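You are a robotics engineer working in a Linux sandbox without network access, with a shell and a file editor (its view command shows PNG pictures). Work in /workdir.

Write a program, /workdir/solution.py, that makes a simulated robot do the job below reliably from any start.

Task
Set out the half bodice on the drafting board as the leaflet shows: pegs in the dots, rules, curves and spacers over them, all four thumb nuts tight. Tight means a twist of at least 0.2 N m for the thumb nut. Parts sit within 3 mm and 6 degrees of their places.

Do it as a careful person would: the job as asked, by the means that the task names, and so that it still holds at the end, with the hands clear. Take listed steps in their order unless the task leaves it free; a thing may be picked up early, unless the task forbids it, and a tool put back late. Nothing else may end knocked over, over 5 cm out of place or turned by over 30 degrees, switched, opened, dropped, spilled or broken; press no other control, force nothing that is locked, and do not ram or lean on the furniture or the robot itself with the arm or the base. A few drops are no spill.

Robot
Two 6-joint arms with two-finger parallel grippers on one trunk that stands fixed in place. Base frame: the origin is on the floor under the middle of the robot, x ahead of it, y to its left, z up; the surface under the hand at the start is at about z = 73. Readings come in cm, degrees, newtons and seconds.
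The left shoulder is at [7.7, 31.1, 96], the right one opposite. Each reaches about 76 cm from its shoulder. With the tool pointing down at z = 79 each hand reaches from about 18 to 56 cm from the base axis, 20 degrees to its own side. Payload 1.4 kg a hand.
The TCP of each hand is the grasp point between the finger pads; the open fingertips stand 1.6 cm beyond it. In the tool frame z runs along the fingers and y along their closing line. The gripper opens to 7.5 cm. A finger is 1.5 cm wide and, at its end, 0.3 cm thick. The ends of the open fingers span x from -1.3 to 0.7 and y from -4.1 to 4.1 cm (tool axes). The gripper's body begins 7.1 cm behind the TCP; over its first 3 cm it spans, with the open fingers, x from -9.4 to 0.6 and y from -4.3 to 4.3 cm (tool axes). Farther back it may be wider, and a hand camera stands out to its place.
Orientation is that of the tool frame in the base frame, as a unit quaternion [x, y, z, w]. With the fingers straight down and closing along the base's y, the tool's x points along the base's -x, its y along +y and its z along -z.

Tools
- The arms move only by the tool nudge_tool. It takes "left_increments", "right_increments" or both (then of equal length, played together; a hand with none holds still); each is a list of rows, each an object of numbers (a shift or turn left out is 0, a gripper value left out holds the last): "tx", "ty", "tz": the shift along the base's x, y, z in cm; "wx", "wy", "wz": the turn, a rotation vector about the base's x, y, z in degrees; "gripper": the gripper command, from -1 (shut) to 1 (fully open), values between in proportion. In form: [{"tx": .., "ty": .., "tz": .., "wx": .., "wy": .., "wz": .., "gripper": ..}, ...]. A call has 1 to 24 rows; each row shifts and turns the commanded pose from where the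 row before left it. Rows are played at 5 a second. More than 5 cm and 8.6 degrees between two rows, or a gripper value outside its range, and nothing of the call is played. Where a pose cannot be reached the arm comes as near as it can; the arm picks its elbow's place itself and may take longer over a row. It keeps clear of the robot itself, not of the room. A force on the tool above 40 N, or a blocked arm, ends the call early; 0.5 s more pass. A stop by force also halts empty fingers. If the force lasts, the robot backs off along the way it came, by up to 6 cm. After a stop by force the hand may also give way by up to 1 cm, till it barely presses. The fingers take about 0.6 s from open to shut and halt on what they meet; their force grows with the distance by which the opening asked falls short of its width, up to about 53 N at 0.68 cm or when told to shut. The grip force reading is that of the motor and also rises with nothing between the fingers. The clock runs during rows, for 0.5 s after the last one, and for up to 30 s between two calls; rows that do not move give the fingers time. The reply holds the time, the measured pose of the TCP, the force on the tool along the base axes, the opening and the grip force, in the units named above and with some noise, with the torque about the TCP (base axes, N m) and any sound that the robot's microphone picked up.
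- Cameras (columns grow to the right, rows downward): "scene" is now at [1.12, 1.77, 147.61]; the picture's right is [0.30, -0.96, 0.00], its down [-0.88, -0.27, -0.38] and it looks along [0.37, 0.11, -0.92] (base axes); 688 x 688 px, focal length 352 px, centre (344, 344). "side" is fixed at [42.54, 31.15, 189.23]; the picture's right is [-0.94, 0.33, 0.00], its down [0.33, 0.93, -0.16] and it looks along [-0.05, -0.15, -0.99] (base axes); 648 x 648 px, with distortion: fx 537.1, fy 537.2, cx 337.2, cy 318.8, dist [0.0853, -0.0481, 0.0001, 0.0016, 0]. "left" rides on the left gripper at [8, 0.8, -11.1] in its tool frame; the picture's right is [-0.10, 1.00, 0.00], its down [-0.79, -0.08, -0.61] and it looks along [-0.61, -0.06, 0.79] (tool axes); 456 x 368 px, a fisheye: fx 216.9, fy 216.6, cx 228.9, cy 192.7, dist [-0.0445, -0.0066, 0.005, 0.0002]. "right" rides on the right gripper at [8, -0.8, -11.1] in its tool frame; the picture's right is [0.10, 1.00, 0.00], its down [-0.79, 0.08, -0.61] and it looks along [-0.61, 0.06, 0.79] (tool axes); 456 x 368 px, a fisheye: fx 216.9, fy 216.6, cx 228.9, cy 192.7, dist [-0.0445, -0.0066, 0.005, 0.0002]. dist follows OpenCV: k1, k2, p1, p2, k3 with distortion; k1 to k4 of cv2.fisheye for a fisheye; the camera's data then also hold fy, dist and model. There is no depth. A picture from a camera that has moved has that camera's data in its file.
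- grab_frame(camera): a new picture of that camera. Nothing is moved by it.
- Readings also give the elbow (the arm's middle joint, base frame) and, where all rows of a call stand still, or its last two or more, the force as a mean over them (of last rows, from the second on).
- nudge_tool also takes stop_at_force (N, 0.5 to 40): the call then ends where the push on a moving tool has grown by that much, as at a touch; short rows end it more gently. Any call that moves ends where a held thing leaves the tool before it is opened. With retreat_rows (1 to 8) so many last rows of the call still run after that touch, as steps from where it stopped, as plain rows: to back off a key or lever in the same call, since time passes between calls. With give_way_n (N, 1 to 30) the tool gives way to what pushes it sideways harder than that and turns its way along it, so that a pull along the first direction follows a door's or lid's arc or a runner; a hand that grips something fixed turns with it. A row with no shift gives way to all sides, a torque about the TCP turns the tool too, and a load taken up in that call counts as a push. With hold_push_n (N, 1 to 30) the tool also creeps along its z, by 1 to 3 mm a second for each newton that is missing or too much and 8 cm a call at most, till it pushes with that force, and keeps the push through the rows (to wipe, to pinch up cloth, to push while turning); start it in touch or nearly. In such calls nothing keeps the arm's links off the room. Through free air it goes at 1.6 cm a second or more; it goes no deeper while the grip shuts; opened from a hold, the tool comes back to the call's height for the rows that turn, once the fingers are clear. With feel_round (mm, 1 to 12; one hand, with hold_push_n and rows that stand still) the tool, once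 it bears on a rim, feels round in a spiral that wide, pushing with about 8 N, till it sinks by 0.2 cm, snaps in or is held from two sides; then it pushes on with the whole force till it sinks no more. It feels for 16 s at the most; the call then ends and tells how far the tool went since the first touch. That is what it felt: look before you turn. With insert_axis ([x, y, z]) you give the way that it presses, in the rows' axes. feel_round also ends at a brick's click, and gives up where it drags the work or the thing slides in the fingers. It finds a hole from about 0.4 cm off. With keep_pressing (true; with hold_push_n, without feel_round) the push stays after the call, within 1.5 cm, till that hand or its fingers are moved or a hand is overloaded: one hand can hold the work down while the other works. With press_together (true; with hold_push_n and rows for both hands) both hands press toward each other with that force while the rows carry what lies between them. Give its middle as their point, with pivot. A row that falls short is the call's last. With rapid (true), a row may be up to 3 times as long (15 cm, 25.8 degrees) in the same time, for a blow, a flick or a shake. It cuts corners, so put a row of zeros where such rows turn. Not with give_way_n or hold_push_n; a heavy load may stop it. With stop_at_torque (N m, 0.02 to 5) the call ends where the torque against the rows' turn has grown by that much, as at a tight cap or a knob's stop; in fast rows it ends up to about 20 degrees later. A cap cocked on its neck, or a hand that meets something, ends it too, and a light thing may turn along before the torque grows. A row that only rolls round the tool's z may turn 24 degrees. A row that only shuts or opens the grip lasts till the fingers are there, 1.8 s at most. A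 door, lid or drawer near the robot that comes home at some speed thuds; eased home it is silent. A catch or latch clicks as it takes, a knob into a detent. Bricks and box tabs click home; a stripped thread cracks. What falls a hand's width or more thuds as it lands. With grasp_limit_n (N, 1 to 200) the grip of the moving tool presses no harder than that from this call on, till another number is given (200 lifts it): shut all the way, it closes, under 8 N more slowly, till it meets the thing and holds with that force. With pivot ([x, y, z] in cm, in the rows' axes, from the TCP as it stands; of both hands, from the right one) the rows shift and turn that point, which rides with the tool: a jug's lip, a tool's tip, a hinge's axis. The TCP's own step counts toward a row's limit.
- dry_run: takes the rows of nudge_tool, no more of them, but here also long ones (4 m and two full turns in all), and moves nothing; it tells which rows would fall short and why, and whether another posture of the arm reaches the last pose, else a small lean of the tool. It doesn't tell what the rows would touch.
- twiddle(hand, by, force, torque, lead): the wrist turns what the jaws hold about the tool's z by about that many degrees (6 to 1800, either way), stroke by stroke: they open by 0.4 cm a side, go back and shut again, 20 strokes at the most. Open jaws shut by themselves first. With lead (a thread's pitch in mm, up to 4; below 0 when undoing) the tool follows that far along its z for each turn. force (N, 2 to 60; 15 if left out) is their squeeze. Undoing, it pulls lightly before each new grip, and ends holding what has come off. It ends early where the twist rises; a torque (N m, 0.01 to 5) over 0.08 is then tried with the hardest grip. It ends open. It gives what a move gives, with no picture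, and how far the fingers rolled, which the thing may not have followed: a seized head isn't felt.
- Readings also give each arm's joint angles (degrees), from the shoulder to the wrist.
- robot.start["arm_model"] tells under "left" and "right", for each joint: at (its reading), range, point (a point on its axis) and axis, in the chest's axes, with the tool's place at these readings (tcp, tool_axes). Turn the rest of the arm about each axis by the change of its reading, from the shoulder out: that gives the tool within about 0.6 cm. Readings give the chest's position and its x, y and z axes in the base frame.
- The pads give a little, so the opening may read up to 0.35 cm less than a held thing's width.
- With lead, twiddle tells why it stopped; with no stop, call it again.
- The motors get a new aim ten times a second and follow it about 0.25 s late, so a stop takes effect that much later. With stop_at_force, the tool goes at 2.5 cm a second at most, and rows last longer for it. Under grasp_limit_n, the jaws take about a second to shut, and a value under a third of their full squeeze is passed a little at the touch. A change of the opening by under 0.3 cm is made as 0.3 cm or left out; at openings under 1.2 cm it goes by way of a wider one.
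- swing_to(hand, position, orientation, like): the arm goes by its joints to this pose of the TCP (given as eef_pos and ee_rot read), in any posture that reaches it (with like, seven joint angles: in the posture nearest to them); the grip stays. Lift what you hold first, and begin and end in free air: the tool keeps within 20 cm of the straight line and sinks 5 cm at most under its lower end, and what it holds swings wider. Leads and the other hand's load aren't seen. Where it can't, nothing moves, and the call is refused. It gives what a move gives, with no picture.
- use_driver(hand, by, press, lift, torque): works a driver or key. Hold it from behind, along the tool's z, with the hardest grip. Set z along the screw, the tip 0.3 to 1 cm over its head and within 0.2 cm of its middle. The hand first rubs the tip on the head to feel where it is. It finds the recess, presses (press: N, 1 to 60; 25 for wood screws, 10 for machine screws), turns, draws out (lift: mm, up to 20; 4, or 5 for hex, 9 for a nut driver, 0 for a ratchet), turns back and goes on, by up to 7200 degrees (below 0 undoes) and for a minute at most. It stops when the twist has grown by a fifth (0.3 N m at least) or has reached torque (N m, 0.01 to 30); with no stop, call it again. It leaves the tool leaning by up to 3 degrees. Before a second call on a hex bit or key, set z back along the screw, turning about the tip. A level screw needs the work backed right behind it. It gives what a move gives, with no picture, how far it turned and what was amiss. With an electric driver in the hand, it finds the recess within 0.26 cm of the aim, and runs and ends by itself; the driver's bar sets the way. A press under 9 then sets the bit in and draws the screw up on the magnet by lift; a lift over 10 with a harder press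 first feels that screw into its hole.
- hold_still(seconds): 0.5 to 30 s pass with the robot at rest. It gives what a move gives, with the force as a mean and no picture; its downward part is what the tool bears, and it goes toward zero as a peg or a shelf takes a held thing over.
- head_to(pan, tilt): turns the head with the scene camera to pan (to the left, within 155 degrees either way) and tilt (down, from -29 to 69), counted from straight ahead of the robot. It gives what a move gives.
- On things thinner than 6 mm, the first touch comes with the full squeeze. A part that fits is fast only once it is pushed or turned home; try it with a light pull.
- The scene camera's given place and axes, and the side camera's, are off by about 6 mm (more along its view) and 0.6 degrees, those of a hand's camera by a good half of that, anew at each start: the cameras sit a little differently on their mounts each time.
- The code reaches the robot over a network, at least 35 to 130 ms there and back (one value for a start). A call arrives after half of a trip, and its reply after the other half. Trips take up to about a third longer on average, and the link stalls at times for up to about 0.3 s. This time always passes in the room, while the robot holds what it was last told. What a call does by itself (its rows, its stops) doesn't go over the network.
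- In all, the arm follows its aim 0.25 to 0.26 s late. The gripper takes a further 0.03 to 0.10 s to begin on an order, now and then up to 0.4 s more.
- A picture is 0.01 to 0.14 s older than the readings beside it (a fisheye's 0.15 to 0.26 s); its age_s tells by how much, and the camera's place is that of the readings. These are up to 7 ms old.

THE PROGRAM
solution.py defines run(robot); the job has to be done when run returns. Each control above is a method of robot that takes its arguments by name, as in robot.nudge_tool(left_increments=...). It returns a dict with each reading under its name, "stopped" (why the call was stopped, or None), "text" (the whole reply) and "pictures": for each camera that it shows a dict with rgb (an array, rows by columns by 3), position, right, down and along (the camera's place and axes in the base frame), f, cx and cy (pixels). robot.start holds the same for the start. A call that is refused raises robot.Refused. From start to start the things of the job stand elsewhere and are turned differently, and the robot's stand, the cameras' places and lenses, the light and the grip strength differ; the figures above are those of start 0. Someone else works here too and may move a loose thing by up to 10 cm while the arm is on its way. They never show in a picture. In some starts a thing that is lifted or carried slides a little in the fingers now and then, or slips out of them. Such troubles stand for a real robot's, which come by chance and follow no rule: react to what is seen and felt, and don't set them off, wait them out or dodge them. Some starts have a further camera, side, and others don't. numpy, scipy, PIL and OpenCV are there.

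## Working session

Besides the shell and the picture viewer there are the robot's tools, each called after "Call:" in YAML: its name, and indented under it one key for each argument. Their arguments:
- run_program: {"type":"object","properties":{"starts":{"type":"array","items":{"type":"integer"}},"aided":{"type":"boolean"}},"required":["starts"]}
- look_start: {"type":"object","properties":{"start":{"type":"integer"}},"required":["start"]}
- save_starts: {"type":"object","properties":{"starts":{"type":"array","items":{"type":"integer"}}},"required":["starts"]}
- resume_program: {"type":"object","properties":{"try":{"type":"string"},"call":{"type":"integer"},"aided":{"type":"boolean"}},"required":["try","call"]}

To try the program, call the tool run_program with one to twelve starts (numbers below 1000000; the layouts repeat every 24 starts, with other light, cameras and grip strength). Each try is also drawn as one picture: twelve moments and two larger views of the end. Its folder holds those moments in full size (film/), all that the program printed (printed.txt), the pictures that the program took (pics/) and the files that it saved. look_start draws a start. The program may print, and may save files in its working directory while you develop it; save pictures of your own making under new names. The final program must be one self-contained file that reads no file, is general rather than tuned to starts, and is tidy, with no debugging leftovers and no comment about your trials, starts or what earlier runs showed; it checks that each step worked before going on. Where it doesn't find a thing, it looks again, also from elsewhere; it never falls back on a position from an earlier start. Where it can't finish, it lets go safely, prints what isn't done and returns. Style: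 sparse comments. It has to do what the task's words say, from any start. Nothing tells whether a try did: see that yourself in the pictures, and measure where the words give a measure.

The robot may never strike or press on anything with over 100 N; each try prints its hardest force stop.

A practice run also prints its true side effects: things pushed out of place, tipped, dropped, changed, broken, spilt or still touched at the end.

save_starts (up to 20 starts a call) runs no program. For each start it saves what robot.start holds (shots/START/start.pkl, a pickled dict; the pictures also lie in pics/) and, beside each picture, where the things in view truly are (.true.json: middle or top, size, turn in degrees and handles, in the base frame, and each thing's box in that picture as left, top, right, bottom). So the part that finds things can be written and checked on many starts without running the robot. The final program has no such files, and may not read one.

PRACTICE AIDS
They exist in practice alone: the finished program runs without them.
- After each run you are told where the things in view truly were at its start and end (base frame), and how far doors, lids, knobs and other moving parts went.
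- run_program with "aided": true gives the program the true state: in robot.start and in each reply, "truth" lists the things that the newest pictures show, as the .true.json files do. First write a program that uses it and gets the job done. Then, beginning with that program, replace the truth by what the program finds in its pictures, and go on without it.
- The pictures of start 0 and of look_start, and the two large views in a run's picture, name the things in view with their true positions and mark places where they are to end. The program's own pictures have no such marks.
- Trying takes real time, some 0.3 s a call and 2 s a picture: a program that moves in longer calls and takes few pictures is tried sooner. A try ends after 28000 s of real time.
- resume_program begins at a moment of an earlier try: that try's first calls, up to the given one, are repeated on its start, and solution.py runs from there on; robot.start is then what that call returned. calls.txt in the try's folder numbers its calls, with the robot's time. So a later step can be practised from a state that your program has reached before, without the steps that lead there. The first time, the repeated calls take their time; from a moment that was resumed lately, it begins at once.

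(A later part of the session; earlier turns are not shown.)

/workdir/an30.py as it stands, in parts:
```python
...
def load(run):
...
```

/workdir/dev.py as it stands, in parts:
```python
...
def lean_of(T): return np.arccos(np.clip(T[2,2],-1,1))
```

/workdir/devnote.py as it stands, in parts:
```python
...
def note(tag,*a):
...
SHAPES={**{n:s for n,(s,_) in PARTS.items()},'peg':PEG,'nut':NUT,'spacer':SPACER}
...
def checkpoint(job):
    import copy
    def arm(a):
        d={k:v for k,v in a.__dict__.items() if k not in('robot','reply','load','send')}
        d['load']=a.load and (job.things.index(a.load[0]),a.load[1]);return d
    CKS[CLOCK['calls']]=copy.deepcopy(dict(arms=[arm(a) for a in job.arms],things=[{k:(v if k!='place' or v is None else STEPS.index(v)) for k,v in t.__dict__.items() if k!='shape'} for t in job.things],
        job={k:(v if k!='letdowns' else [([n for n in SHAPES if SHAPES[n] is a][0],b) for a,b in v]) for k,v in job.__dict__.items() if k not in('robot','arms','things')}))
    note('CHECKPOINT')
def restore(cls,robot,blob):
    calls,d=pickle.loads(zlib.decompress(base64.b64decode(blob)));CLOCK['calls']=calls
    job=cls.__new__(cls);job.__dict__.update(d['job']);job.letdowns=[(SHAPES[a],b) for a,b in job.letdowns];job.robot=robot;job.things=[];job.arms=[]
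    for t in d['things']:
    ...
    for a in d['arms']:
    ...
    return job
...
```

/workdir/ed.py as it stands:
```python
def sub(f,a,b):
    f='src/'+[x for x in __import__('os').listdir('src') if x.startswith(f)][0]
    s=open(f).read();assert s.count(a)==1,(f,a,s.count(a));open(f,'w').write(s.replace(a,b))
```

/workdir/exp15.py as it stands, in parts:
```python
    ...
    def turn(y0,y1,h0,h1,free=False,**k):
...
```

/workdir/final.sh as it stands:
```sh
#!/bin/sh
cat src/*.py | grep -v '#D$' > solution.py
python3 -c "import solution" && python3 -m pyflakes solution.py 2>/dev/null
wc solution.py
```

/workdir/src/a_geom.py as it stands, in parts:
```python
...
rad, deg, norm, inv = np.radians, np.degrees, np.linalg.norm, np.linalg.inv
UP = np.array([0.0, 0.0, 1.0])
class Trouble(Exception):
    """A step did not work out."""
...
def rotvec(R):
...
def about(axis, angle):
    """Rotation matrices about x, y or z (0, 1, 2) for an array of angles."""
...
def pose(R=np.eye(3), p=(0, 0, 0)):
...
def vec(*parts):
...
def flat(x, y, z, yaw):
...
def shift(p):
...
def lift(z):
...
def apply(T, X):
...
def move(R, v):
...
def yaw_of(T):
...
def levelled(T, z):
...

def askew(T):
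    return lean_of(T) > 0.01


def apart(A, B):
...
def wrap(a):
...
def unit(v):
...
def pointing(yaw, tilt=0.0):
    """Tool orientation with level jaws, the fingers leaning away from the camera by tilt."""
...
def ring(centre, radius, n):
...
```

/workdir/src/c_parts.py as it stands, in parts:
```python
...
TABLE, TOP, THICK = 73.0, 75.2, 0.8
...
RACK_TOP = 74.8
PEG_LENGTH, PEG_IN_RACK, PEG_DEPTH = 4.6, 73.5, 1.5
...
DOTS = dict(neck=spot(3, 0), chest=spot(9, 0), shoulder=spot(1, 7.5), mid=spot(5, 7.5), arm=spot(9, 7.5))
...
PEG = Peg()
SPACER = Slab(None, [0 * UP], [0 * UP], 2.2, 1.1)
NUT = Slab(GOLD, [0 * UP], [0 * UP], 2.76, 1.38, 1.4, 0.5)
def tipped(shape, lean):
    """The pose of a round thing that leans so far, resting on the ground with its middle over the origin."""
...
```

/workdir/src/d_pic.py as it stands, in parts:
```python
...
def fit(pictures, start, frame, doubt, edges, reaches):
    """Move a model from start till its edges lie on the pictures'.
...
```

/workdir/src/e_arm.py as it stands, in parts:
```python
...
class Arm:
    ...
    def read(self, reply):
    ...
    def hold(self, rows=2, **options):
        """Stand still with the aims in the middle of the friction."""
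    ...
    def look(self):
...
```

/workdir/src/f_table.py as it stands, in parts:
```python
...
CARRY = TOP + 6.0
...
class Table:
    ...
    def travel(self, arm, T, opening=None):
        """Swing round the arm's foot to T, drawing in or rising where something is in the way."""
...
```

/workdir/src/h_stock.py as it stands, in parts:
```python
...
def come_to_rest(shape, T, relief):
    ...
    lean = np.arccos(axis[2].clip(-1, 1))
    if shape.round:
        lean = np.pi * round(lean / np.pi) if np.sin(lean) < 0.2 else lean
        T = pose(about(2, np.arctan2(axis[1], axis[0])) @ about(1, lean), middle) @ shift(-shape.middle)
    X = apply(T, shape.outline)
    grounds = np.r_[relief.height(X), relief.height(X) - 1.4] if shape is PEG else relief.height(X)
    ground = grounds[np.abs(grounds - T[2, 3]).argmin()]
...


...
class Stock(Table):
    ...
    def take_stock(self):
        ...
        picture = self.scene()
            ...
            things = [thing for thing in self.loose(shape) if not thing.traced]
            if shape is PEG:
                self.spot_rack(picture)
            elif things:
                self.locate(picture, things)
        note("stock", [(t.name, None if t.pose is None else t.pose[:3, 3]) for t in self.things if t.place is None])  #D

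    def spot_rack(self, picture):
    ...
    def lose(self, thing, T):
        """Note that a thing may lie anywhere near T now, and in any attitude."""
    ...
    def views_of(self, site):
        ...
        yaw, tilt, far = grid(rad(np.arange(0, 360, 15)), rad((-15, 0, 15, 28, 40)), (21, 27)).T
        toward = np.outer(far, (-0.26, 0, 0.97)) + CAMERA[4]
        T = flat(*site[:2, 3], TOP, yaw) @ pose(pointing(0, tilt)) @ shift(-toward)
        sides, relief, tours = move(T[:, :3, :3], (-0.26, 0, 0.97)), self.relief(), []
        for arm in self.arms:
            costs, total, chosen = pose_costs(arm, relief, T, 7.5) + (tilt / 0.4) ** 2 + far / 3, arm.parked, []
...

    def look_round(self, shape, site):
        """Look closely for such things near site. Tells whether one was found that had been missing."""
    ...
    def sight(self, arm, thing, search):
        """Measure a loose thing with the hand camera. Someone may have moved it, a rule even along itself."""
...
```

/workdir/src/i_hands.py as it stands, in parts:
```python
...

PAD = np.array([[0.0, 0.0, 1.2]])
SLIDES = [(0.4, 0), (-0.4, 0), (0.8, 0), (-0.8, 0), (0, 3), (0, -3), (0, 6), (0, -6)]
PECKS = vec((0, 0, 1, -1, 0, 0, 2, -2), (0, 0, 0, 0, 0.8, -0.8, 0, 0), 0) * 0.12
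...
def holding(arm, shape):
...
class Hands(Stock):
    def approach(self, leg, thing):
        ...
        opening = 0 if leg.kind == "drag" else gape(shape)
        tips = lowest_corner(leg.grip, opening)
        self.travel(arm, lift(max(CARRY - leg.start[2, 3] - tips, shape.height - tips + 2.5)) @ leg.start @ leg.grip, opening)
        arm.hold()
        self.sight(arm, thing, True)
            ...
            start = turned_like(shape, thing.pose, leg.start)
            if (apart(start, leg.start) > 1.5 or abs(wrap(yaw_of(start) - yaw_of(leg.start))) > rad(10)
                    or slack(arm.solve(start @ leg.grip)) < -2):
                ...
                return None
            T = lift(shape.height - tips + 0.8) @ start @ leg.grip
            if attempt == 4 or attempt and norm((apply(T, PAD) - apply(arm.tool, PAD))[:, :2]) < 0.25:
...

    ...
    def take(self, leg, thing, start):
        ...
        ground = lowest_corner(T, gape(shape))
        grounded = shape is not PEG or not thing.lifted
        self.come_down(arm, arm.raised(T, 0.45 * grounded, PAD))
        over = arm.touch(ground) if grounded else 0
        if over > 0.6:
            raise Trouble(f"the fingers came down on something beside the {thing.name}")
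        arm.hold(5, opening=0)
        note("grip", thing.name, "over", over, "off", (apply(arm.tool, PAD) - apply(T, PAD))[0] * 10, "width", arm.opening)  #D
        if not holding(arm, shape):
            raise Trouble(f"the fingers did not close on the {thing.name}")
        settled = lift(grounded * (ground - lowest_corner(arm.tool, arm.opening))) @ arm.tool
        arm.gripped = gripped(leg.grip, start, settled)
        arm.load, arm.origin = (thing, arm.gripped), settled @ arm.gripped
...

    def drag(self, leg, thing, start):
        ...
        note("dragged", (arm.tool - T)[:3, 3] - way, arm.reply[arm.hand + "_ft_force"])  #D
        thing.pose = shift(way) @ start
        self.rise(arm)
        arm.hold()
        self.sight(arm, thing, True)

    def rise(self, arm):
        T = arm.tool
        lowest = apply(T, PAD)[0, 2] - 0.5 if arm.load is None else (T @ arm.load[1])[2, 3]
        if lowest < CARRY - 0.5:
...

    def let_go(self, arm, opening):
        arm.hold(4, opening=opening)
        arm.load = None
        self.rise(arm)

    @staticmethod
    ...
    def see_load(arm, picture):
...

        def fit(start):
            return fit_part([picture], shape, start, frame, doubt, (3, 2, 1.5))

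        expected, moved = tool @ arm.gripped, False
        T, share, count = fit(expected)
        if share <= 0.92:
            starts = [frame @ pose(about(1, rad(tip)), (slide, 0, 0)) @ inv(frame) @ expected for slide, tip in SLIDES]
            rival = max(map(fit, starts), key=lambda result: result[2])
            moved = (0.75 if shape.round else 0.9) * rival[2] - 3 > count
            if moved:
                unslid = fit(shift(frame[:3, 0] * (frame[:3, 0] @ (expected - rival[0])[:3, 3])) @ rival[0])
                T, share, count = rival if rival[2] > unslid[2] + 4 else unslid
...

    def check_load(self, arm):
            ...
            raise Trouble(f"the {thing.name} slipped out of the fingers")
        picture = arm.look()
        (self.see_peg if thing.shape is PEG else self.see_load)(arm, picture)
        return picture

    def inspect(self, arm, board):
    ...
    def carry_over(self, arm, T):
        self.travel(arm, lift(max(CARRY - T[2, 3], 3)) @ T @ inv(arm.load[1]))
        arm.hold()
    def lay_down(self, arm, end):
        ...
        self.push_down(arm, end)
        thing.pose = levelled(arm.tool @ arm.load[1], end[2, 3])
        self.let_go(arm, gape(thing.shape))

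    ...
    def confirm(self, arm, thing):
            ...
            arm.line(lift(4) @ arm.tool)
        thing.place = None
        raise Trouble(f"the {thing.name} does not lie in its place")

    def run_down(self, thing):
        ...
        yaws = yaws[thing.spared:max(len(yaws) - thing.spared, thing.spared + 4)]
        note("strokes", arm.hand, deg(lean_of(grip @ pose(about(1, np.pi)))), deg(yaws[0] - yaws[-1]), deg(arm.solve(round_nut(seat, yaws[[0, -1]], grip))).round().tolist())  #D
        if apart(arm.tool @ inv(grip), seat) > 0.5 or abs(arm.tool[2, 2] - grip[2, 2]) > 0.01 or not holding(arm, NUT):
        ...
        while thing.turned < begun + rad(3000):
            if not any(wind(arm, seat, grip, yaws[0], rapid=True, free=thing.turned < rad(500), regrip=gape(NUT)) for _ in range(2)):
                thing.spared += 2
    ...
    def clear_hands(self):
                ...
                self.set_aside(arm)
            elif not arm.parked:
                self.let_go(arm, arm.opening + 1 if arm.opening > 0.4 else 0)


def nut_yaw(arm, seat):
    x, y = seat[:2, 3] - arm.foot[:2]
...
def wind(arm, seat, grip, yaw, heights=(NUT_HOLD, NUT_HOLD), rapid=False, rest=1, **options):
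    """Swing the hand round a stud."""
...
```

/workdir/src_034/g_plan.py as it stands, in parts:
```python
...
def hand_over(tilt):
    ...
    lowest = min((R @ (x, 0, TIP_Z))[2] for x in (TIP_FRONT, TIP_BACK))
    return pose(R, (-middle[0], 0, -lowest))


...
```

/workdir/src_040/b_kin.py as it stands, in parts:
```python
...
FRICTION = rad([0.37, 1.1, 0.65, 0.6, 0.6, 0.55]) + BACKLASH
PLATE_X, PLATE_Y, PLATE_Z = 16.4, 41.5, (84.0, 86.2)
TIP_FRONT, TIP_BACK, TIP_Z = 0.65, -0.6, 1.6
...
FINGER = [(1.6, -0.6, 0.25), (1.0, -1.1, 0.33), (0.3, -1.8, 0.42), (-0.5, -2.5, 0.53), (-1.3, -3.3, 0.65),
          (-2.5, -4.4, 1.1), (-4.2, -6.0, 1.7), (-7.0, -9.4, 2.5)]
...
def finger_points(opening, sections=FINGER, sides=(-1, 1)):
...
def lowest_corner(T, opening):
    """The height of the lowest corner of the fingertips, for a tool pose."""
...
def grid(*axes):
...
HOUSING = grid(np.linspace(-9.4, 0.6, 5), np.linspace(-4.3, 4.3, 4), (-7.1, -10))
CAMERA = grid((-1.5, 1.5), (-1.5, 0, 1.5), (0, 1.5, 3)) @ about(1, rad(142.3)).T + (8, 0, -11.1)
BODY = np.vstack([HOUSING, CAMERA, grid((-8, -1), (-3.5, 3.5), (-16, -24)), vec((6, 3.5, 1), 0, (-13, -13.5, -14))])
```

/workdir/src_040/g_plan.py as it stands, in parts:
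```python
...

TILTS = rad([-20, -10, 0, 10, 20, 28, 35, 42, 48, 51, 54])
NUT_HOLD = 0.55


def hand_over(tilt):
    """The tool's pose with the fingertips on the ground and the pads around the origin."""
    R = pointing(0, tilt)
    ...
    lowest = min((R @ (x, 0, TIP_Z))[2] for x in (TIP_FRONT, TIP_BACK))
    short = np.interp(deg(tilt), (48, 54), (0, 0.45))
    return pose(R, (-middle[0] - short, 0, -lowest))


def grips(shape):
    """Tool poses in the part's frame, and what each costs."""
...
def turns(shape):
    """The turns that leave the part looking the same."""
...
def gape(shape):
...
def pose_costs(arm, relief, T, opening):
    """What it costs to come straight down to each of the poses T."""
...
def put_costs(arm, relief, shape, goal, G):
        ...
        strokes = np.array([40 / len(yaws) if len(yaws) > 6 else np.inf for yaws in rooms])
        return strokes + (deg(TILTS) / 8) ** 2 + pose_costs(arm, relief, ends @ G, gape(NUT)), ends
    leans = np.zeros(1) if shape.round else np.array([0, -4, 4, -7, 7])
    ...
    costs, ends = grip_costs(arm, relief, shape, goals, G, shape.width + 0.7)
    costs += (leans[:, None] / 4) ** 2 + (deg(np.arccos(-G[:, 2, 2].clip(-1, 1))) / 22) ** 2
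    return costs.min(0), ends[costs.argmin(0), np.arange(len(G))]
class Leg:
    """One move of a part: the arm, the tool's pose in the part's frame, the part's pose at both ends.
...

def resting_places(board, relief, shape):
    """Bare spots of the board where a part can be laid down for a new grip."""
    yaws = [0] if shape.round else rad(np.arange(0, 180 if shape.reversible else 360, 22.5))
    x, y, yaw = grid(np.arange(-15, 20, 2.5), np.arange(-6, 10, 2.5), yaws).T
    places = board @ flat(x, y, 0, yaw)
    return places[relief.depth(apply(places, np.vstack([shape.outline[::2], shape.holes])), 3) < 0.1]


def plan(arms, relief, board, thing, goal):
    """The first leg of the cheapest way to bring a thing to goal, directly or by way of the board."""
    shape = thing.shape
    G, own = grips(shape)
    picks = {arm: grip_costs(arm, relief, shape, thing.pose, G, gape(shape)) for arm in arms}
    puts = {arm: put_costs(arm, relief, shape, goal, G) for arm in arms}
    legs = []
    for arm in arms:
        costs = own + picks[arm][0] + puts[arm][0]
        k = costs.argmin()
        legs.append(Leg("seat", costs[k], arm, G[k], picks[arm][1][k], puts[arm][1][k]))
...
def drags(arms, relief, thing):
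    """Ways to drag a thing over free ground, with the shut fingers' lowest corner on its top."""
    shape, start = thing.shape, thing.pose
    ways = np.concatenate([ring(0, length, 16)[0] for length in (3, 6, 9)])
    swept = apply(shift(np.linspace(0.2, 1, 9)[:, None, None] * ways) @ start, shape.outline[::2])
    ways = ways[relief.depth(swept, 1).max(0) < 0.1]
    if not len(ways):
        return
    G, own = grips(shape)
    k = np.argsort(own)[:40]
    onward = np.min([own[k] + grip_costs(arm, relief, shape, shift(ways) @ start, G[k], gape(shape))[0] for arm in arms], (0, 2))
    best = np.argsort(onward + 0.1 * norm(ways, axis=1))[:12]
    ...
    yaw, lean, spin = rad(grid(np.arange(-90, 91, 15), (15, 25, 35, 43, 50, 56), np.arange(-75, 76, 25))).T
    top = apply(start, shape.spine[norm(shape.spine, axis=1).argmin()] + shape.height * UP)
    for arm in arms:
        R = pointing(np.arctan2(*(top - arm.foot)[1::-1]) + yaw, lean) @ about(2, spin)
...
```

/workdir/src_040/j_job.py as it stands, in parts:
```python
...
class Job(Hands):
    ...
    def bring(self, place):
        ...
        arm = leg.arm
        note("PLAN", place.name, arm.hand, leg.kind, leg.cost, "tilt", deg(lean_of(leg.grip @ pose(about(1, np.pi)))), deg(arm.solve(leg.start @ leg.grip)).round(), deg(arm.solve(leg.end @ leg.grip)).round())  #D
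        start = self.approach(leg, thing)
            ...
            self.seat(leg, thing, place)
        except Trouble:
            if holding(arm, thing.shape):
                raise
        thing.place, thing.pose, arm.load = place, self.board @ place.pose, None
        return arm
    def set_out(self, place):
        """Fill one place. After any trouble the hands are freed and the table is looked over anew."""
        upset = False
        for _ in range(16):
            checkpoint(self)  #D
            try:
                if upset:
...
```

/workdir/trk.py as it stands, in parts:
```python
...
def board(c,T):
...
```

```bash
cd /workdir && cut -c1-220 runs/036_start50/notes.txt | tail -40; cat an50.py; grep -h -A12 "PLAN the thumb nut at the under point right relay.*tilt 54" runs/037_start7[248]/notes.txt | cut -c1-200 | head -60
```

```text
c126 t0 w0 follow [(np.float64(0.9759825327510917), 447)] [np.float64(0.0015013311716662772)]
c126 t0 w5 stock [('green', array([ 33.34, -11.33,  73.  ])), ('red', array([33.17, 59.76, 73.  ])), ('blue', array([40.91, 44.77, 73.  ])), ('orange', array([38.38, 66.35, 73.  ])), ('yellow', array([33.25, 49.46, 73.  
c130 t314 w12 reach 67 [ 3.4 72.3 55.2  1.3 -0.3  0.8] [ 3.4 72.2 55.1  1.3 -0.3  1.1] [0.82 0.3  1.52] [-6.1, -0.6, 3.4]
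c132 t317 w14 reach 68.50 [ 3.4 77.5 44.4  6.9 -0.3  0.8] [ 3.4 77.3 45.1  6.9 -0.4  0.9] [-2.48  0.5  -2.68] [-12.1, -1.3, 2.4]
c134 t320 w16 reach 69.30 [ 3.4 81.2 36.7 10.9 -0.4  0.8] [ 3.4 80.7 37.9 10.4 -0.4  0.9] [-1.76  0.69 -1.11] [-14.9, -0.4, 3.1]
c136 t323 w17 reach 69.70 [ 3.3 83.6 31.7 13.5 -0.4  0.8] [ 3.4 83.6 32.4 13.6 -0.4  0.9] [-3.33  0.1  -5.74] [-6.0, -0.9, 2.8]
c138 t326 w18 reach 70 [ 3.3 86.1 26.6 16.1 -0.4  0.8] [ 3.4 86.  26.7 16.1 -0.4  0.9] [-0.17  0.4   0.02] [0.3, 0.5, -0.6]
c140 t329 w20 reach 70.50 [ 3.3 86.9 24.9 17.  -0.4  0.8] [ 3.4 86.4 27.3 16.3 -0.4  0.9] [-9.15 -0.19 -8.92] [-8.6, -0.4, 3.4]
c141 t331 w22 leg relay 22.00
c141 t331 w22 PLAN the thumb nut at the under point right relay 22.00 tilt 54.00 [  6.  85.  34.  11. -12.  -8.] [ 54.  34. 139. -44.  -4.  -2.]
c144 t338 w26 sight #144 nut 0.98 54 moved [ 6.06 -1.41] -0.00
c146 t340 w28 sight #146 nut 0.76 42 moved [0.11 0.47] -0.00
c149 t343 w30 sight #149 nut 0.73 40 moved [ 0.09 -0.8 ] 0.00
c150 t346 w31 land [2.96 0.04 2.78]
c152 t348 w32 land [4.01 0.66 6.63]
c154 t351 w34 land [-2.76  0.21 -2.65]
c157 t355 w37 grip nut over -0.07 off [-1.65 -0.42  0.63] width 2.55
c162 t366 w48 held #162 nut 0.81 30 [0] moved [ 0.36 -0.13 -0.43] [ 0.08 -0.96  0.  ]
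c164 t370 w52 down 0.09 [ 4.61 -1.56] [-0.   -1.33 -0.15] [0.0, -1.1, 6.2]
c165 t371 w53 down 0.07 [ 4.66 -1.57] [-0.   -1.36 -0.15] [-2.0, -3.5, 6.4]
c171 t385 w61 CHECKPOINT
from an47 import *
for run in sys.argv[1:]:
    C=pickle.load(open(f'runs/{run}/cks.pkl','rb'))
    j,c=jobat(run)
    nuts=[t for t in j.things if t.name=='nut' and t.pose is not None];far=max(nuts,key=lambda t:min(norm(t.pose[:2,3]-a.foot[:2]) for a in j.arms))
    k=0
    for place in STEPS[:-1]:
        th=[t for t in j.loose(place.shape) if t is not far][0];th.place=place;th.pose=j.board@place.pose
    p0=far.pose.copy()
    for extra in (0,1,2,3):
        a=j.arms[1];far.pose=shift(extra*unit((p0[:3,3]-a.foot)*(1,1,0)))@p0;s='';t0=time.time()
        for k in range(3):
            leg,th=j.choose(STEPS[-1])
            if leg is None: s+='NONE';break
            s+='%s %s %.0f t%.0f e%.0f->%s; '%(leg.arm.hand[0],leg.kind,leg.cost,deg(lean_of(leg.grip@pose(about(1,np.pi)))),deg(leg.arm.solve(leg.start@leg.grip))[2],leg.end[:2,3].round());th.pose=leg.end
            if leg.kind=='seat': break
        print(run,'%.1f'%(norm(p0[:2,3]-a.foot[:2])+extra),s,'%.0fs'%(time.time()-t0),flush=True)
c1098 t2145 w4217 PLAN the thumb nut at the under point right relay 23.79 tilt 54.00 [ 15.  72.  60.  -3. -22. -17.] [ 53.  32. 143. -48.  -6.  -4.]
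c1103 t2160 w4223 sight #1103 nut 0.91 50 moved [-1.4  -2.76] -0.00
c1105 t2162 w4225 sight #1105 nut 0.69 38 moved [2.67 1.88] 0.00
c1108 t2165 w4227 sight #1108 nut 0.67 37 moved [-0.58 -0.26] 0.00
c1111 t2168 w4229 sight #1111 nut 0.67 37 moved [0.03 0.18] -0.00
c1112 t2170 w4230 land [-0.49 -1.97 -2.59]
c1116 t2176 w4233 grip nut over -0.24 off [ 2.08 -0.64 -0.75] width 2.66
c1121 t2186 w4243 held #1121 nut 0.82 31 [0] moved [-0.23 -0.02 -0.26] [ 0.01 -0.47  0.  ]
c1123 t2190 w4252 down 0.15 [6.39 0.37] [ 0.   -1.88  0.29] [-3.1, -2.3, 6.7]
c1124 t2192 w4259 down 0.14 [6.33 0.04] [-0.05 -1.86  0.2 ] [-0.7, -1.1, 6.8]
c1126 t2195 w4264 CHECKPOINT
c1126 t2195 w4264 PLAN the thumb nut at the under point left seat 6.76 tilt 10.00 [-44.  49.  86.  55.   0.  -9.] [-30.  13. 141.  32.   7. -56.]
c1132 t2216 w4275 sight #1132 nut 0.93 51 moved [-3.13 -2.3 ] -57.21
--
c1456 t2653 w4807 PLAN the thumb nut at the under point right relay 21.56 tilt 54.00 [ 8. 84. 35.  9. -2. -1.] [ 44.  37. 132. -40.  -4.  -1.]
c1462 t2669 w4816 sight #1462 nut 0.73 40 moved [-0.62 -3.73] -0.00
c1464 t2672 w4818 sight #1464 nut 0.55 30 moved [-1.92  0.27] -0.00
c1465 t2674 w4819 land [-2.82 -1.36 -3.13]
c1467 t2677 w4820 land [-5.17 -1.8  -4.71]
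c1469 t2680 w4822 land [-3.01 -2.43 -2.89]
c1472 t2684 w4824 grip nut over -0.13 off [ 1.01 -1.83  1.61] width 0.00
c1472 t2684 w4824 TROUBLE the fingers did not close on the nut
c1472 t2684 w4824 CHECKPOINT
c1477 t2696 w4831 follow [(np.float64(1.0), 99)] [np.float64(0.32049956825528525)]
c1477 t2696 w4831 stock [('nut', array([ 76.46, -19.76,  73.  ]))]
c1477 t2696 w4832 PLAN the thumb nut at the under point right drag 27.85 tilt 56.00 [ 10.  85.  38.   4. -12. -82.] [ 14.  64.  84. -21.  -9. -80.]
c1481 t2708 w4838 sight #1481 nut 0.78 43 moved [ 0.94 -4.41] -0.00
--
c1070 t1963 w3425 PLAN the thumb nut at the under point right relay 19.17 tilt 54.00 [  9.  70.  62.  -3. -26. -20.] [ 42.  32. 144. -48. -15. -11.]
c1076 t1978 w3432 sight #1076 nut 0.95 52 moved [ 1.44 -0.07] -0.00
c1078 t1981 w3434 sight #1078 nut 0.78 43 moved [3.59 3.61] -0.00
c1081 t1984 w3436 sight #1081 nut 0.78 43 moved [-1.08 -1.54] -0.00
c1084 t1987 w3438 sight #1084 nut 0.75 41 moved [-1.22 -1.02] 0.00
c1087 t1990 w3440 sight #1087 nut 0.75 41 moved [-0.02  0.14] -0.00
c1088 t1992 w3441 land [ 1.41 -2.04  2.8 ]
c1092 t1998 w3444 grip nut over -0.17 off [ 1.85 -1.9   0.04] width 2.57
c1097 t2007 w3454 held #1097 nut 0.81 29 [0] moved [ 0.09 -0.09 -0.45] [ 0.13 -0.43  0.  ]
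c1099 t2011 w3461 down 0.23 [ 4.6  -2.15] [-0.57 -1.46  0.03] [-2.6, -2.6, 5.7]
c1100 t2013 w3468 down 0.18 [ 6.97 -2.15] [-0.42 -1.64  0.13] [-2.4, -2.7, 6.5]
c1102 t2016 w3471 CHECKPOINT
c1102 t2016 w3471 PLAN the thumb nut at the under point left seat 1.87 tilt 0.00 [-43.  55.  74.  55.  -0.  -1.] [-37.  25. 120.  38.  -0. -37.]
```

```bash
cd /workdir && python3 - <<'E'
from ed import sub
sub('b','CAMERA = grid((-1.5, 1.5), (-1.5, 0, 1.5), (0, 1.5, 3)) @ about(1, rad(142.3)).T + (8, 0, -11.1)','LENS = np.array([8, 0, -11.1])\nCAMERA = grid((-1.5, 1.5), (-1.5, 0, 1.5), (0, 1.5, 3)) @ about(1, rad(142.3)).T + LENS')
sub('b','PLATE_X, PLATE_Y, PLATE_Z =','PAD = np.array([[0.0, 0.0, 1.2]])\nPLATE_X, PLATE_Y, PLATE_Z =')
sub('i','PAD = np.array([[0.0, 0.0, 1.2]])\n','')
sub('h','''        toward = np.outer(far, (-0.26, 0, 0.97)) + CAMERA[4]
        T = flat(*site[:2, 3], TOP, yaw) @ pose(pointing(0, tilt)) @ shift(-toward)
        sides, relief, tours = move(T[:, :3, :3], (-0.26, 0, 0.97)), self.relief(), []
''','''        past_fingers = unit(vec(-1, 0, 4))
        T = flat(*site[:2, 3], TOP, yaw) @ pose(pointing(0, tilt)) @ shift(-LENS - np.outer(far, past_fingers))
        sides, relief, tours = move(T[:, :3, :3], past_fingers), self.relief(), []
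''')
sub('a','''def askew(T):''','''def tilt_of(T):
    """How far a tool's fingers lean away from its camera."""
    return np.arctan2(-T[..., 2, 0], -T[..., 2, 2])


def askew(T):''')
sub('g','''TILTS = rad([-20, -10, 0, 10, 20, 28, 35, 42, 48, 51, 54])
NUT_HOLD = 0.55
''','''TILTS = rad([-20, -10, 0, 10, 20, 28, 35, 42, 48, 51, 54])
NUT_HOLD = 0.55
# The leans in which a round thing may be let go, and what each costs.
LANDINGS = {PEG: {0: 0, 180: 0, 90: 10}, SPACER: {0: 0, 180: 0, 20: 1, 160: 1, 40: 4, 140: 4},
            NUT: {0: 0, 10: 1, 20: 4, 90: 10, 100: 13}}
''')
sub('g','''    short = np.interp(deg(tilt), (48, 54), (0, 0.45))
    return pose(R, (-middle[0] - short, 0, -lowest))
''','''    return pose(R, (-middle[0], 0, -lowest))
''')
sub('g','''    if shape.round:
        return lift(RACK_TOP - PEG_IN_RACK if shape is PEG else 0) @ hands, costs
''','''    if shape is PEG:
        return np.vstack([lift(RACK_TOP - PEG_IN_RACK) @ hands, lift(TOP - TABLE + 0.2) @ hands]), np.r_[costs, costs + 8]
    if shape.round:
        short = np.array([0.2, 0.4])
        return np.vstack([hands, shift(vec(-short, 0, 0)) @ hands[-1]]), np.r_[costs, costs[-1] + 15 * short]
''')
sub('g','''strokes + (deg(TILTS) / 8) ** 2 +''','''strokes + (deg(tilt_of(G)) / 8) ** 2 +''')
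sub('g','''(deg(np.arccos(-G[:, 2, 2].clip(-1, 1))) / 22) ** 2''','''(deg(tilt_of(G)) / 22) ** 2''')
sub('g','''def resting_places(board, relief, shape):
    """Bare spots of the board where a part can be laid down for a new grip."""
    yaws = [0] if shape.round else rad(np.arange(0, 180 if shape.reversible else 360, 22.5))
    x, y, yaw = grid(np.arange(-15, 20, 2.5), np.arange(-6, 10, 2.5), yaws).T
    places = board @ flat(x, y, 0, yaw)
    return places[relief.depth(apply(places, np.vstack([shape.outline[::2], shape.holes])), 3) < 0.1]


def plan(arms, relief, board, thing, goal):
    """The first leg of the cheapest way to bring a thing to goal, directly or by way of the board."""
    shape = thing.shape
    G, own = grips(shape)
    picks''','''def resting_places(board, relief, shape, room=0.0):
    """Bare spots of the board where a part can be laid down for a new grip."""
    yaws = [0] if shape.round else rad(np.arange(0, 180 if shape.reversible else 360, 22.5))
    x, y, yaw = grid(np.arange(-15, 20, 2.5), np.arange(-6, 10, 2.5), yaws).T
    places = board @ flat(x, y, 0, yaw)
    X = apply(places, np.vstack([shape.outline[::2], shape.holes, ring(0, room, 12)[0]]))
    dots = norm(places[:, None, :3, 3] - apply(board, list(DOTS.values())), axis=2).min(1)
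    return places[(relief.depth(X, 3) < 0.1) & (dots > shape.round * (room + 1.5))]


def side_costs(arm, relief, shape, T):
    """The costs of tool poses round a thing that lies askew, and how far each has to be raised off the ground."""
    rise = np.maximum(relief.depth(apply(T, finger_points(gape(shape), FINGER[:1])), 0), 0)
    usable = (np.abs(T[..., 2, 1]) < 0.05) & (np.abs(deg(tilt_of(T)) - 5) < 48) & (rise < 0.45)
    costs = np.full(rise.shape, np.inf)
    costs[usable] = pose_costs(arm, relief, (lift(rise) @ T)[usable], gape(shape)) + ((deg(tilt_of(T[usable])) - 5) / 30) ** 2
    return costs, rise


def rightings(arms, relief, board, thing):
    """Ways to turn a round thing about the jaws' closing line and lay it on the board: upright, or on its side for a second turn."""
    shape = thing.shape
    offset, pitch = grid((-1.1, 0, 1.1) if shape is PEG else (0,), rad(np.arange(0, 360, 6))).T
    hands = lift(offset) @ shift(shape.middle) @ pose(pointing(0, pitch)) @ shift(-PAD[0])
    starts = thing.pose @ turns(shape)
    spots = resting_places(board, relief, shape, 2.0)
    spots = (spots[::len(spots) // 24 + 1, None] @ turns(shape)[::2]).reshape(-1, 4, 4)
    steep = shift(shape.middle) @ pose(pointing(0, rad(-42))) @ shift(-PAD[0])
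    for lean, penalty in LANDINGS[shape].items() if len(spots) else ():
        ends = spots @ tipped(shape, rad(lean))
        if penalty >= 10:
            penalty += np.min([side_costs(arm, relief, shape, ends @ steep)[0] for arm in arms] + [0 * ends[:, 0, 0] + 30], 0)
        for arm in arms:
            picks, rise = side_costs(arm, relief, shape, starts[:, None] @ hands)
            for j in np.flatnonzero(np.isfinite(picks).any(0)):
                i = picks[:, j].argmin()
                grip = inv(starts[i]) @ lift(rise[i, j]) @ starts[i] @ hands[j]
                for flip in flat(0, 0, 0, np.array([0, np.pi]) if lean % 180 else [0]):
                    puts, clear = side_costs(arm, relief, shape, ends @ flip @ grip)
                    k = np.argmin(puts + penalty)
                    cost = picks[i, j] + (puts + penalty)[k] + 2 * abs(offset[j]) + 3 * rise[i, j]
                    yield Leg("relay", cost, arm, grip, starts[i], lift(clear[k]) @ ends[k] @ flip)


def plan(arms, relief, board, thing, goal):
    """The first leg of the cheapest way to bring a thing to goal, directly or by way of the board."""
    shape, tumbled = thing.shape, askew(thing.pose)
    if tumbled and shape.round:
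        for legs in (rightings(arms, relief, board, thing), drags(arms, relief, thing)):
            best = min(legs, key=lambda leg: leg.cost, default=None)
            if best is not None and np.isfinite(best.cost):
                return best
        return None
    G, own = grips(shape)
    G = lift(0.15 * tumbled) @ G
    picks''')
sub('g','''        costs = own + picks[arm][0] + puts[arm][0]
''','''        costs = own + picks[arm][0] + puts[arm][0] + 40 * tumbled
''')
sub('g','''    shape, start = thing.shape, thing.pose
    ways = np.concatenate([ring(0, length, 16)[0] for length in (3, 6, 9)])
    swept = apply(shift(np.linspace(0.2, 1, 9)[:, None, None] * ways) @ start, shape.outline[::2])
''','''    shape, start = thing.shape, thing.pose
    heights = apply(start, shape.hull)[:, 2]
    top = apply(start, shape.middle if shape.round else shape.spine[norm(shape.spine, axis=1).argmin()] + shape.height * UP)
    level = flat(*top[:2], heights.min(), 0) if shape.round else start
    top[2] = heights.max() if shape.round else top[2]
    ways = np.concatenate([ring(0, length, 16)[0] for length in (3, 6, 9)])
    swept = apply(shift(np.linspace(0.2, 1, 9)[:, None, None] * ways) @ level, shape.outline[::2])
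''')
sub('g','shift(ways) @ start, G[k]','shift(ways) @ level, G[k]')
sub('g','''    top = apply(start, shape.spine[norm(shape.spine, axis=1).argmin()] + shape.height * UP)
    for arm in arms:''','''    for arm in arms:''')

# ---- hands
sub('i','''    if shape.round:
        return flat(*T[:3, 3], yaw_of(model))
    turned = T @ turns(shape)
    return turned[np.abs(wrap(yaw_of(turned) - yaw_of(model))).argmin()]
''','''    if shape.round and not askew(T):
        return flat(*T[:3, 3], yaw_of(model))
    turned = T @ turns(shape)
    return turned[norm((turned - model)[:, :3, :3], axis=(1, 2)).argmin()]


def underside(shape, T):
    return apply(T, shape.hull)[:, 2].min()
''')
sub('i','''        tips = lowest_corner(leg.grip, opening)
        self.travel(arm, lift(max(CARRY - leg.start[2, 3] - tips, shape.height - tips + 2.5)) @ leg.start @ leg.grip, opening)
''','''        tips = lowest_corner(leg.start @ leg.grip, opening)
        depth = apply(leg.start, shape.hull)[:, 2].max() - tips
        self.travel(arm, lift(max(CARRY - tips, depth + 2.5)) @ leg.start @ leg.grip, opening)
''')
sub('i','''abs(wrap(yaw_of(start) - yaw_of(leg.start))) > rad(10)''','''norm(rotvec((inv(start) @ leg.start)[:3, :3])) > rad(10)''')
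sub('i','T = lift(shape.height - tips + 0.8) @ start @ leg.grip','T = lift(depth + 0.8) @ start @ leg.grip')
sub('i','''        grounded = shape is not PEG or not thing.lifted
''','''        grounded = self.relief(thing).depth(apply(T, finger_points(gape(shape), FINGER[:1])), 0) > -0.12
''')
sub('i','''        if over > 0.6:
            raise''','''        if over > 0.6:
            self.lose(thing, start)
            raise''')
sub('i','''        if not holding(arm, shape):
            raise Trouble(f"the fingers did not close on the {thing.name}")
        settled = lift(grounded * (ground''','''        if not holding(arm, shape):
            self.lose(thing, start)
            raise Trouble(f"the fingers did not close on the {thing.name}")
        settled = lift((grounded and over > -0.6) * (ground''')
sub('i','''        thing.pose = shift(way) @ start
        self.rise(arm)
        arm.hold()
        self.sight(arm, thing, True)
''','''        self.lose(thing, shift(way) @ start)
        self.rise(arm)
''')
sub('i','''if arm.load is None else (T @ arm.load[1])[2, 3]''','''if arm.load is None else underside(arm.load[0].shape, T @ arm.load[1])''')
sub('i','''        def fit(start):
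            return fit_part''','''        def refit(start):
            return fit_part''')
sub('i','T, share, count = fit(expected)','T, share, count = refit(expected)')
sub('i','max(map(fit, starts)','max(map(refit, starts)')
sub('i','unslid = fit(','unslid = refit(')
sub('i','''        picture = arm.look()
        (self.see_peg if thing.shape is PEG else self.see_load)(arm, picture)
''','''        picture = arm.look()
        if not (thing.shape.round and askew(thing.pose)):
            (self.see_peg if thing.shape is PEG else self.see_load)(arm, picture)
''')
sub('i','lift(max(CARRY - T[2, 3], 3))','lift(max(CARRY - underside(arm.load[0].shape, T), 3))')
sub('i','''        thing.pose = levelled(arm.tool @ arm.load[1], end[2, 3])
        self.let_go''','''        if askew(thing.pose):
            self.lose(thing, end)
        else:
            thing.pose = levelled(arm.tool @ arm.load[1], end[2, 3])
        self.let_go''')
sub('i','''        thing.place = None
        raise Trouble(f"the {thing.name} does not lie''','''        self.lose(thing, thing.pose)
        raise Trouble(f"the {thing.name} does not lie''')
sub('i','''            elif not arm.parked:
                self.let_go(arm, arm.opening + 1 if arm.opening > 0.4 else 0)
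''','''            elif not arm.parked:
                if arm.load is not None:
                    self.lose(arm.load[0], arm.tool @ arm.load[1])
                self.let_go(arm, arm.opening + 1 if arm.opening > 0.4 else 0)
''')
sub('i','''        arm.hold(4, opening=opening)
        arm.load = None
''','''        arm.load = None
        arm.hold(4, opening=opening)
''')
sub('i','''wind(arm, seat, grip, yaws[0], rapid=True, free=thing.turned < rad(500), regrip=gape(NUT))''','''wind(arm, seat, grip, yaws[0], rapid=True, rest=2, free=thing.turned < rad(500), regrip=gape(NUT) + 0.5)''')
sub('i','deg(lean_of(grip @ pose(about(1, np.pi))))','deg(tilt_of(grip))')
sub('j','deg(lean_of(leg.grip @ pose(about(1, np.pi))))','deg(tilt_of(leg.start @ leg.grip)), deg(tilt_of(leg.end @ leg.grip)), deg(lean_of(leg.start)), deg(lean_of(leg.end))')
sub('j','''        except Trouble:
            if holding(arm, thing.shape):
                raise
''','''        except Trouble:
            if holding(arm, thing.shape) or apart(arm.tool @ arm.load[1], leg.end) > 0.6:
                raise
''')
sub('j','''                    upset = False
                arm =''','''                    upset = False
                while self.mishaps:
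                    self.look_round(*self.mishaps.pop())
                arm =''')
E
sed -i '/^def lean_of/d' devnote.py dev.py
python3 - <<'E'
s=open('/workdir/devnote.py').read()
s=s.replace("job={k:(v if k!='letdowns' else","job={k:(v if k not in('letdowns','mishaps') else")
s=s.replace("job.robot=robot;job.things=[]","job.mishaps=[(SHAPES[a],b) for a,b in getattr(job,'mishaps',[])];job.robot=robot;job.things=[]")
s=s.replace("    note('CHECKPOINT')\n","    note('CHECKPOINT')\n")
open('/workdir/devnote.py','w').write(s)
E
grep -n "regrip\|gape(NUT)" src/*.py | cut -c1-170; ./final.sh
```

```text
src/e_arm.py:91:    def send(self, aims, opening=None, regrip=None, **options):
src/e_arm.py:92:        """Play joint aims; with regrip the jaws open that wide for them and shut again. False if the robot stopped on the way."""
src/e_arm.py:104:        if regrip is not None:
src/e_arm.py:105:            rows = [{"gripper": regrip / 3.75 - 1}, *rows, {"gripper": -1.0}]
src/g_plan.py:79:    free = np.isfinite(relief.crowding(T, gape(NUT))) & (off_plate(apply(T, BODY)) > 1.3)
src/g_plan.py:90:        return strokes + (deg(tilt_of(G)) / 8) ** 2 + pose_costs(arm, relief, ends @ G, gape(NUT)), ends
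src/i_hands.py:309:            self.travel(arm, round_nut(seat, yaws[0], grip, 4.5), gape(NUT) + 1.2)
src/i_hands.py:313:            if not any(wind(arm, seat, grip, yaws[0], rapid=True, rest=2, free=thing.turned < rad(500), regrip=gape(NUT) + 0.5) for _ in range(2)):
  2167  13720 106376 solution.py
```

```bash
cd /workdir && ls && wc -l src/*.py && cat final.sh mk.sh main.py && cat exp19.py
```

```text
__pycache__
an1.py
an10.py
an11.py
an12.py
an13.py
an14.py
an15.py
an16.py
an17.py
an18.py
an19.py
an2.py
an20.py
an21.py
an22.py
an23.py
an24.py
an25.py
an26.py
an27.py
an28.py
an29.py
an3.py
an30.py
an31.py
an32.py
an33.py
an34.py
an35.py
an36.py
an37.py
an38.py
an4.py
an40.py
an41.py
an42.py
an43.py
an44.py
an45.py
an46.py
an47.py
an48.py
an49.py
an5.py
an50.py
an51.py
an52.py
an53.py
an54.py
an55.py
an6.py
an7.py
an8.py
an9.py
blob.py
cam.py
ck.py
dev.py
devnote.py
discs.pkl
e1.py
ed.py
exp1.py
exp10.py
exp11.py
exp12.py
exp13.py
exp14.py
exp15.py
exp16.py
exp17.py
exp18.py
exp19.py
exp2.py
exp20.py
exp3.py
exp4.py
exp5.py
exp6.py
exp7.py
exp8.py
exp9.py
final.sh
kin.py
ln.sh
main.py
mk.sh
mont.py
pics
runs
shots
sm.py
solution.py
src
src_031
src_033
src_034
src_036
src_040
start0
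t1.py
tab.py
trk.py
v
vm.py
vn.py
   141 src/a_geom.py
    86 src/b_kin.py
   157 src/c_parts.py
   259 src/d_pic.py
   229 src/e_arm.py
   352 src/f_table.py
   235 src/g_plan.py
   292 src/h_stock.py
   373 src/i_hands.py
    81 src/j_job.py
  2205 total
#!/bin/sh
cat src/*.py | grep -v '#D$' > solution.py
python3 -c "import solution" && python3 -m pyflakes solution.py 2>/dev/null
wc solution.py
#!/bin/sh
cat src/*.py "$@" > solution.py
WALL=11000;TROUBLES=12
class Enough(Exception): pass
_ck=checkpoint;_note=note;NT=[0]
def note(tag,*a):
    _note(tag,*a);NT[0]+=tag=='TROUBLE'
def checkpoint(job):
    _ck(job)
    if not NT[1:] and (time.time()-W0>WALL or NT[0]>=TROUBLES): NT.append(1);raise Enough()
def run(robot):
    robot=Spy(robot)
    j=restore(Job,robot,BLOB) if 'BLOB' in globals() else Job(robot)
    try:
        if j.board is None: j.survey();checkpoint(j)
        if not any(t.lifted for t in j.things): j.take_stock()
        for place in STEPS[sum(t.place is not None and (t.shape is not NUT or t.tight) for t in j.things):]: j.set_out(place)
        j.withdraw();j.scene();note('DONE')
    except Exception: note('EXC',traceback.format_exc())
    import resource;note('cpu',time.process_time(),'MB',resource.getrusage(0).ru_maxrss/1024)
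    NT.append(1);keep(j)
def run(robot):
    robot=Spy(robot);j=Job(robot);rng=np.random.default_rng(int(abs(robot.start['left_eef_pos'][0])*100))
    def tr(name): return [t for t in CLOCK.get('last',[]) if name in t['name']]
    try:
        j.survey();j.take_stock();checkpoint(j)
        todo=[STEPS[k] for k in (0,2,4,8,9,10,16,17,18,5,6,11,12)]
        for place in todo:
            try:
                leg,thing=j.choose(place)
                if leg is None or leg.kind=='drag': continue
                arm=leg.arm;start=j.approach(leg,thing)
                if start is None: continue
                j.take(leg,thing,start)
                f=rng.choice([0,0,0.15,0.3,0.5,0.7,1.0]);goal=lift(max(CARRY-leg.end[2,3],3))@leg.end@inv(arm.load[1])
                a,b=polar(arm,arm.tool),polar(arm,goal)
                if f: j.travel(arm,from_polar(arm,a+f*(b-a)))
                at=(arm.tool@arm.load[1])[:3,3]
                if 0<f<1: arm.line(shift(4*unit((goal-arm.tool)[:3,3]*(1,1,0)))@arm.tool,opening=thing.shape.width+1)
                else: arm.hold(4,opening=thing.shape.width+1)
                arm.load=None;j.things.remove(thing);arm.hold(5);arm.line(lift(3)@arm.tool);p=arm.look()
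                NOTES.append(('drop',p.number,p.place,cv2.imencode('.png',p.open)[1],None,None))
                p=j.scene();NOTES.append(('dropscene',p.number,p.place,cv2.imencode('.png',p.open)[1],None,None))
                c=[t for t in tr(thing.name) if thing.shape is not PEG or t['tilt']>3]
                c=min(c,key=lambda t:norm(np.array(t['centre'][:2])-at[:2]),default=None)
                note('DROP',p.number,thing.name,f,at,c and (c['centre'],c['yaw'],c['tilt']))
                if thing.shape is PEG and c:
                    for z,yaw in ((83,0),(79.5,rng.uniform(-1,1))):
                        r,h=polar(arm,shift(c['centre']))[:2]
                        T=from_polar(arm,[(r,h,z,yaw,rad(t),0) for t in (0,15,30,42)]);cost=pose_costs(arm,j.relief(),T,2.4)+np.arange(4)
                        if np.isfinite(cost.min()):
                            j.travel(arm,lift(3)@T[cost.argmin()],2.4);arm.line(T[cost.argmin()],rest=3);p=arm.look()
                            NOTES.append(('lying',p.number,p.place,cv2.imencode('.png',p.open)[1],None,None));arm.line(lift(4)@arm.tool)
                checkpoint(j)
            except (Trouble,robot.Refused) as e:
                note('TROUBLE',e);j.clear_hands()
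    except Exception: note('EXC',traceback.format_exc())
    keep(j)
```

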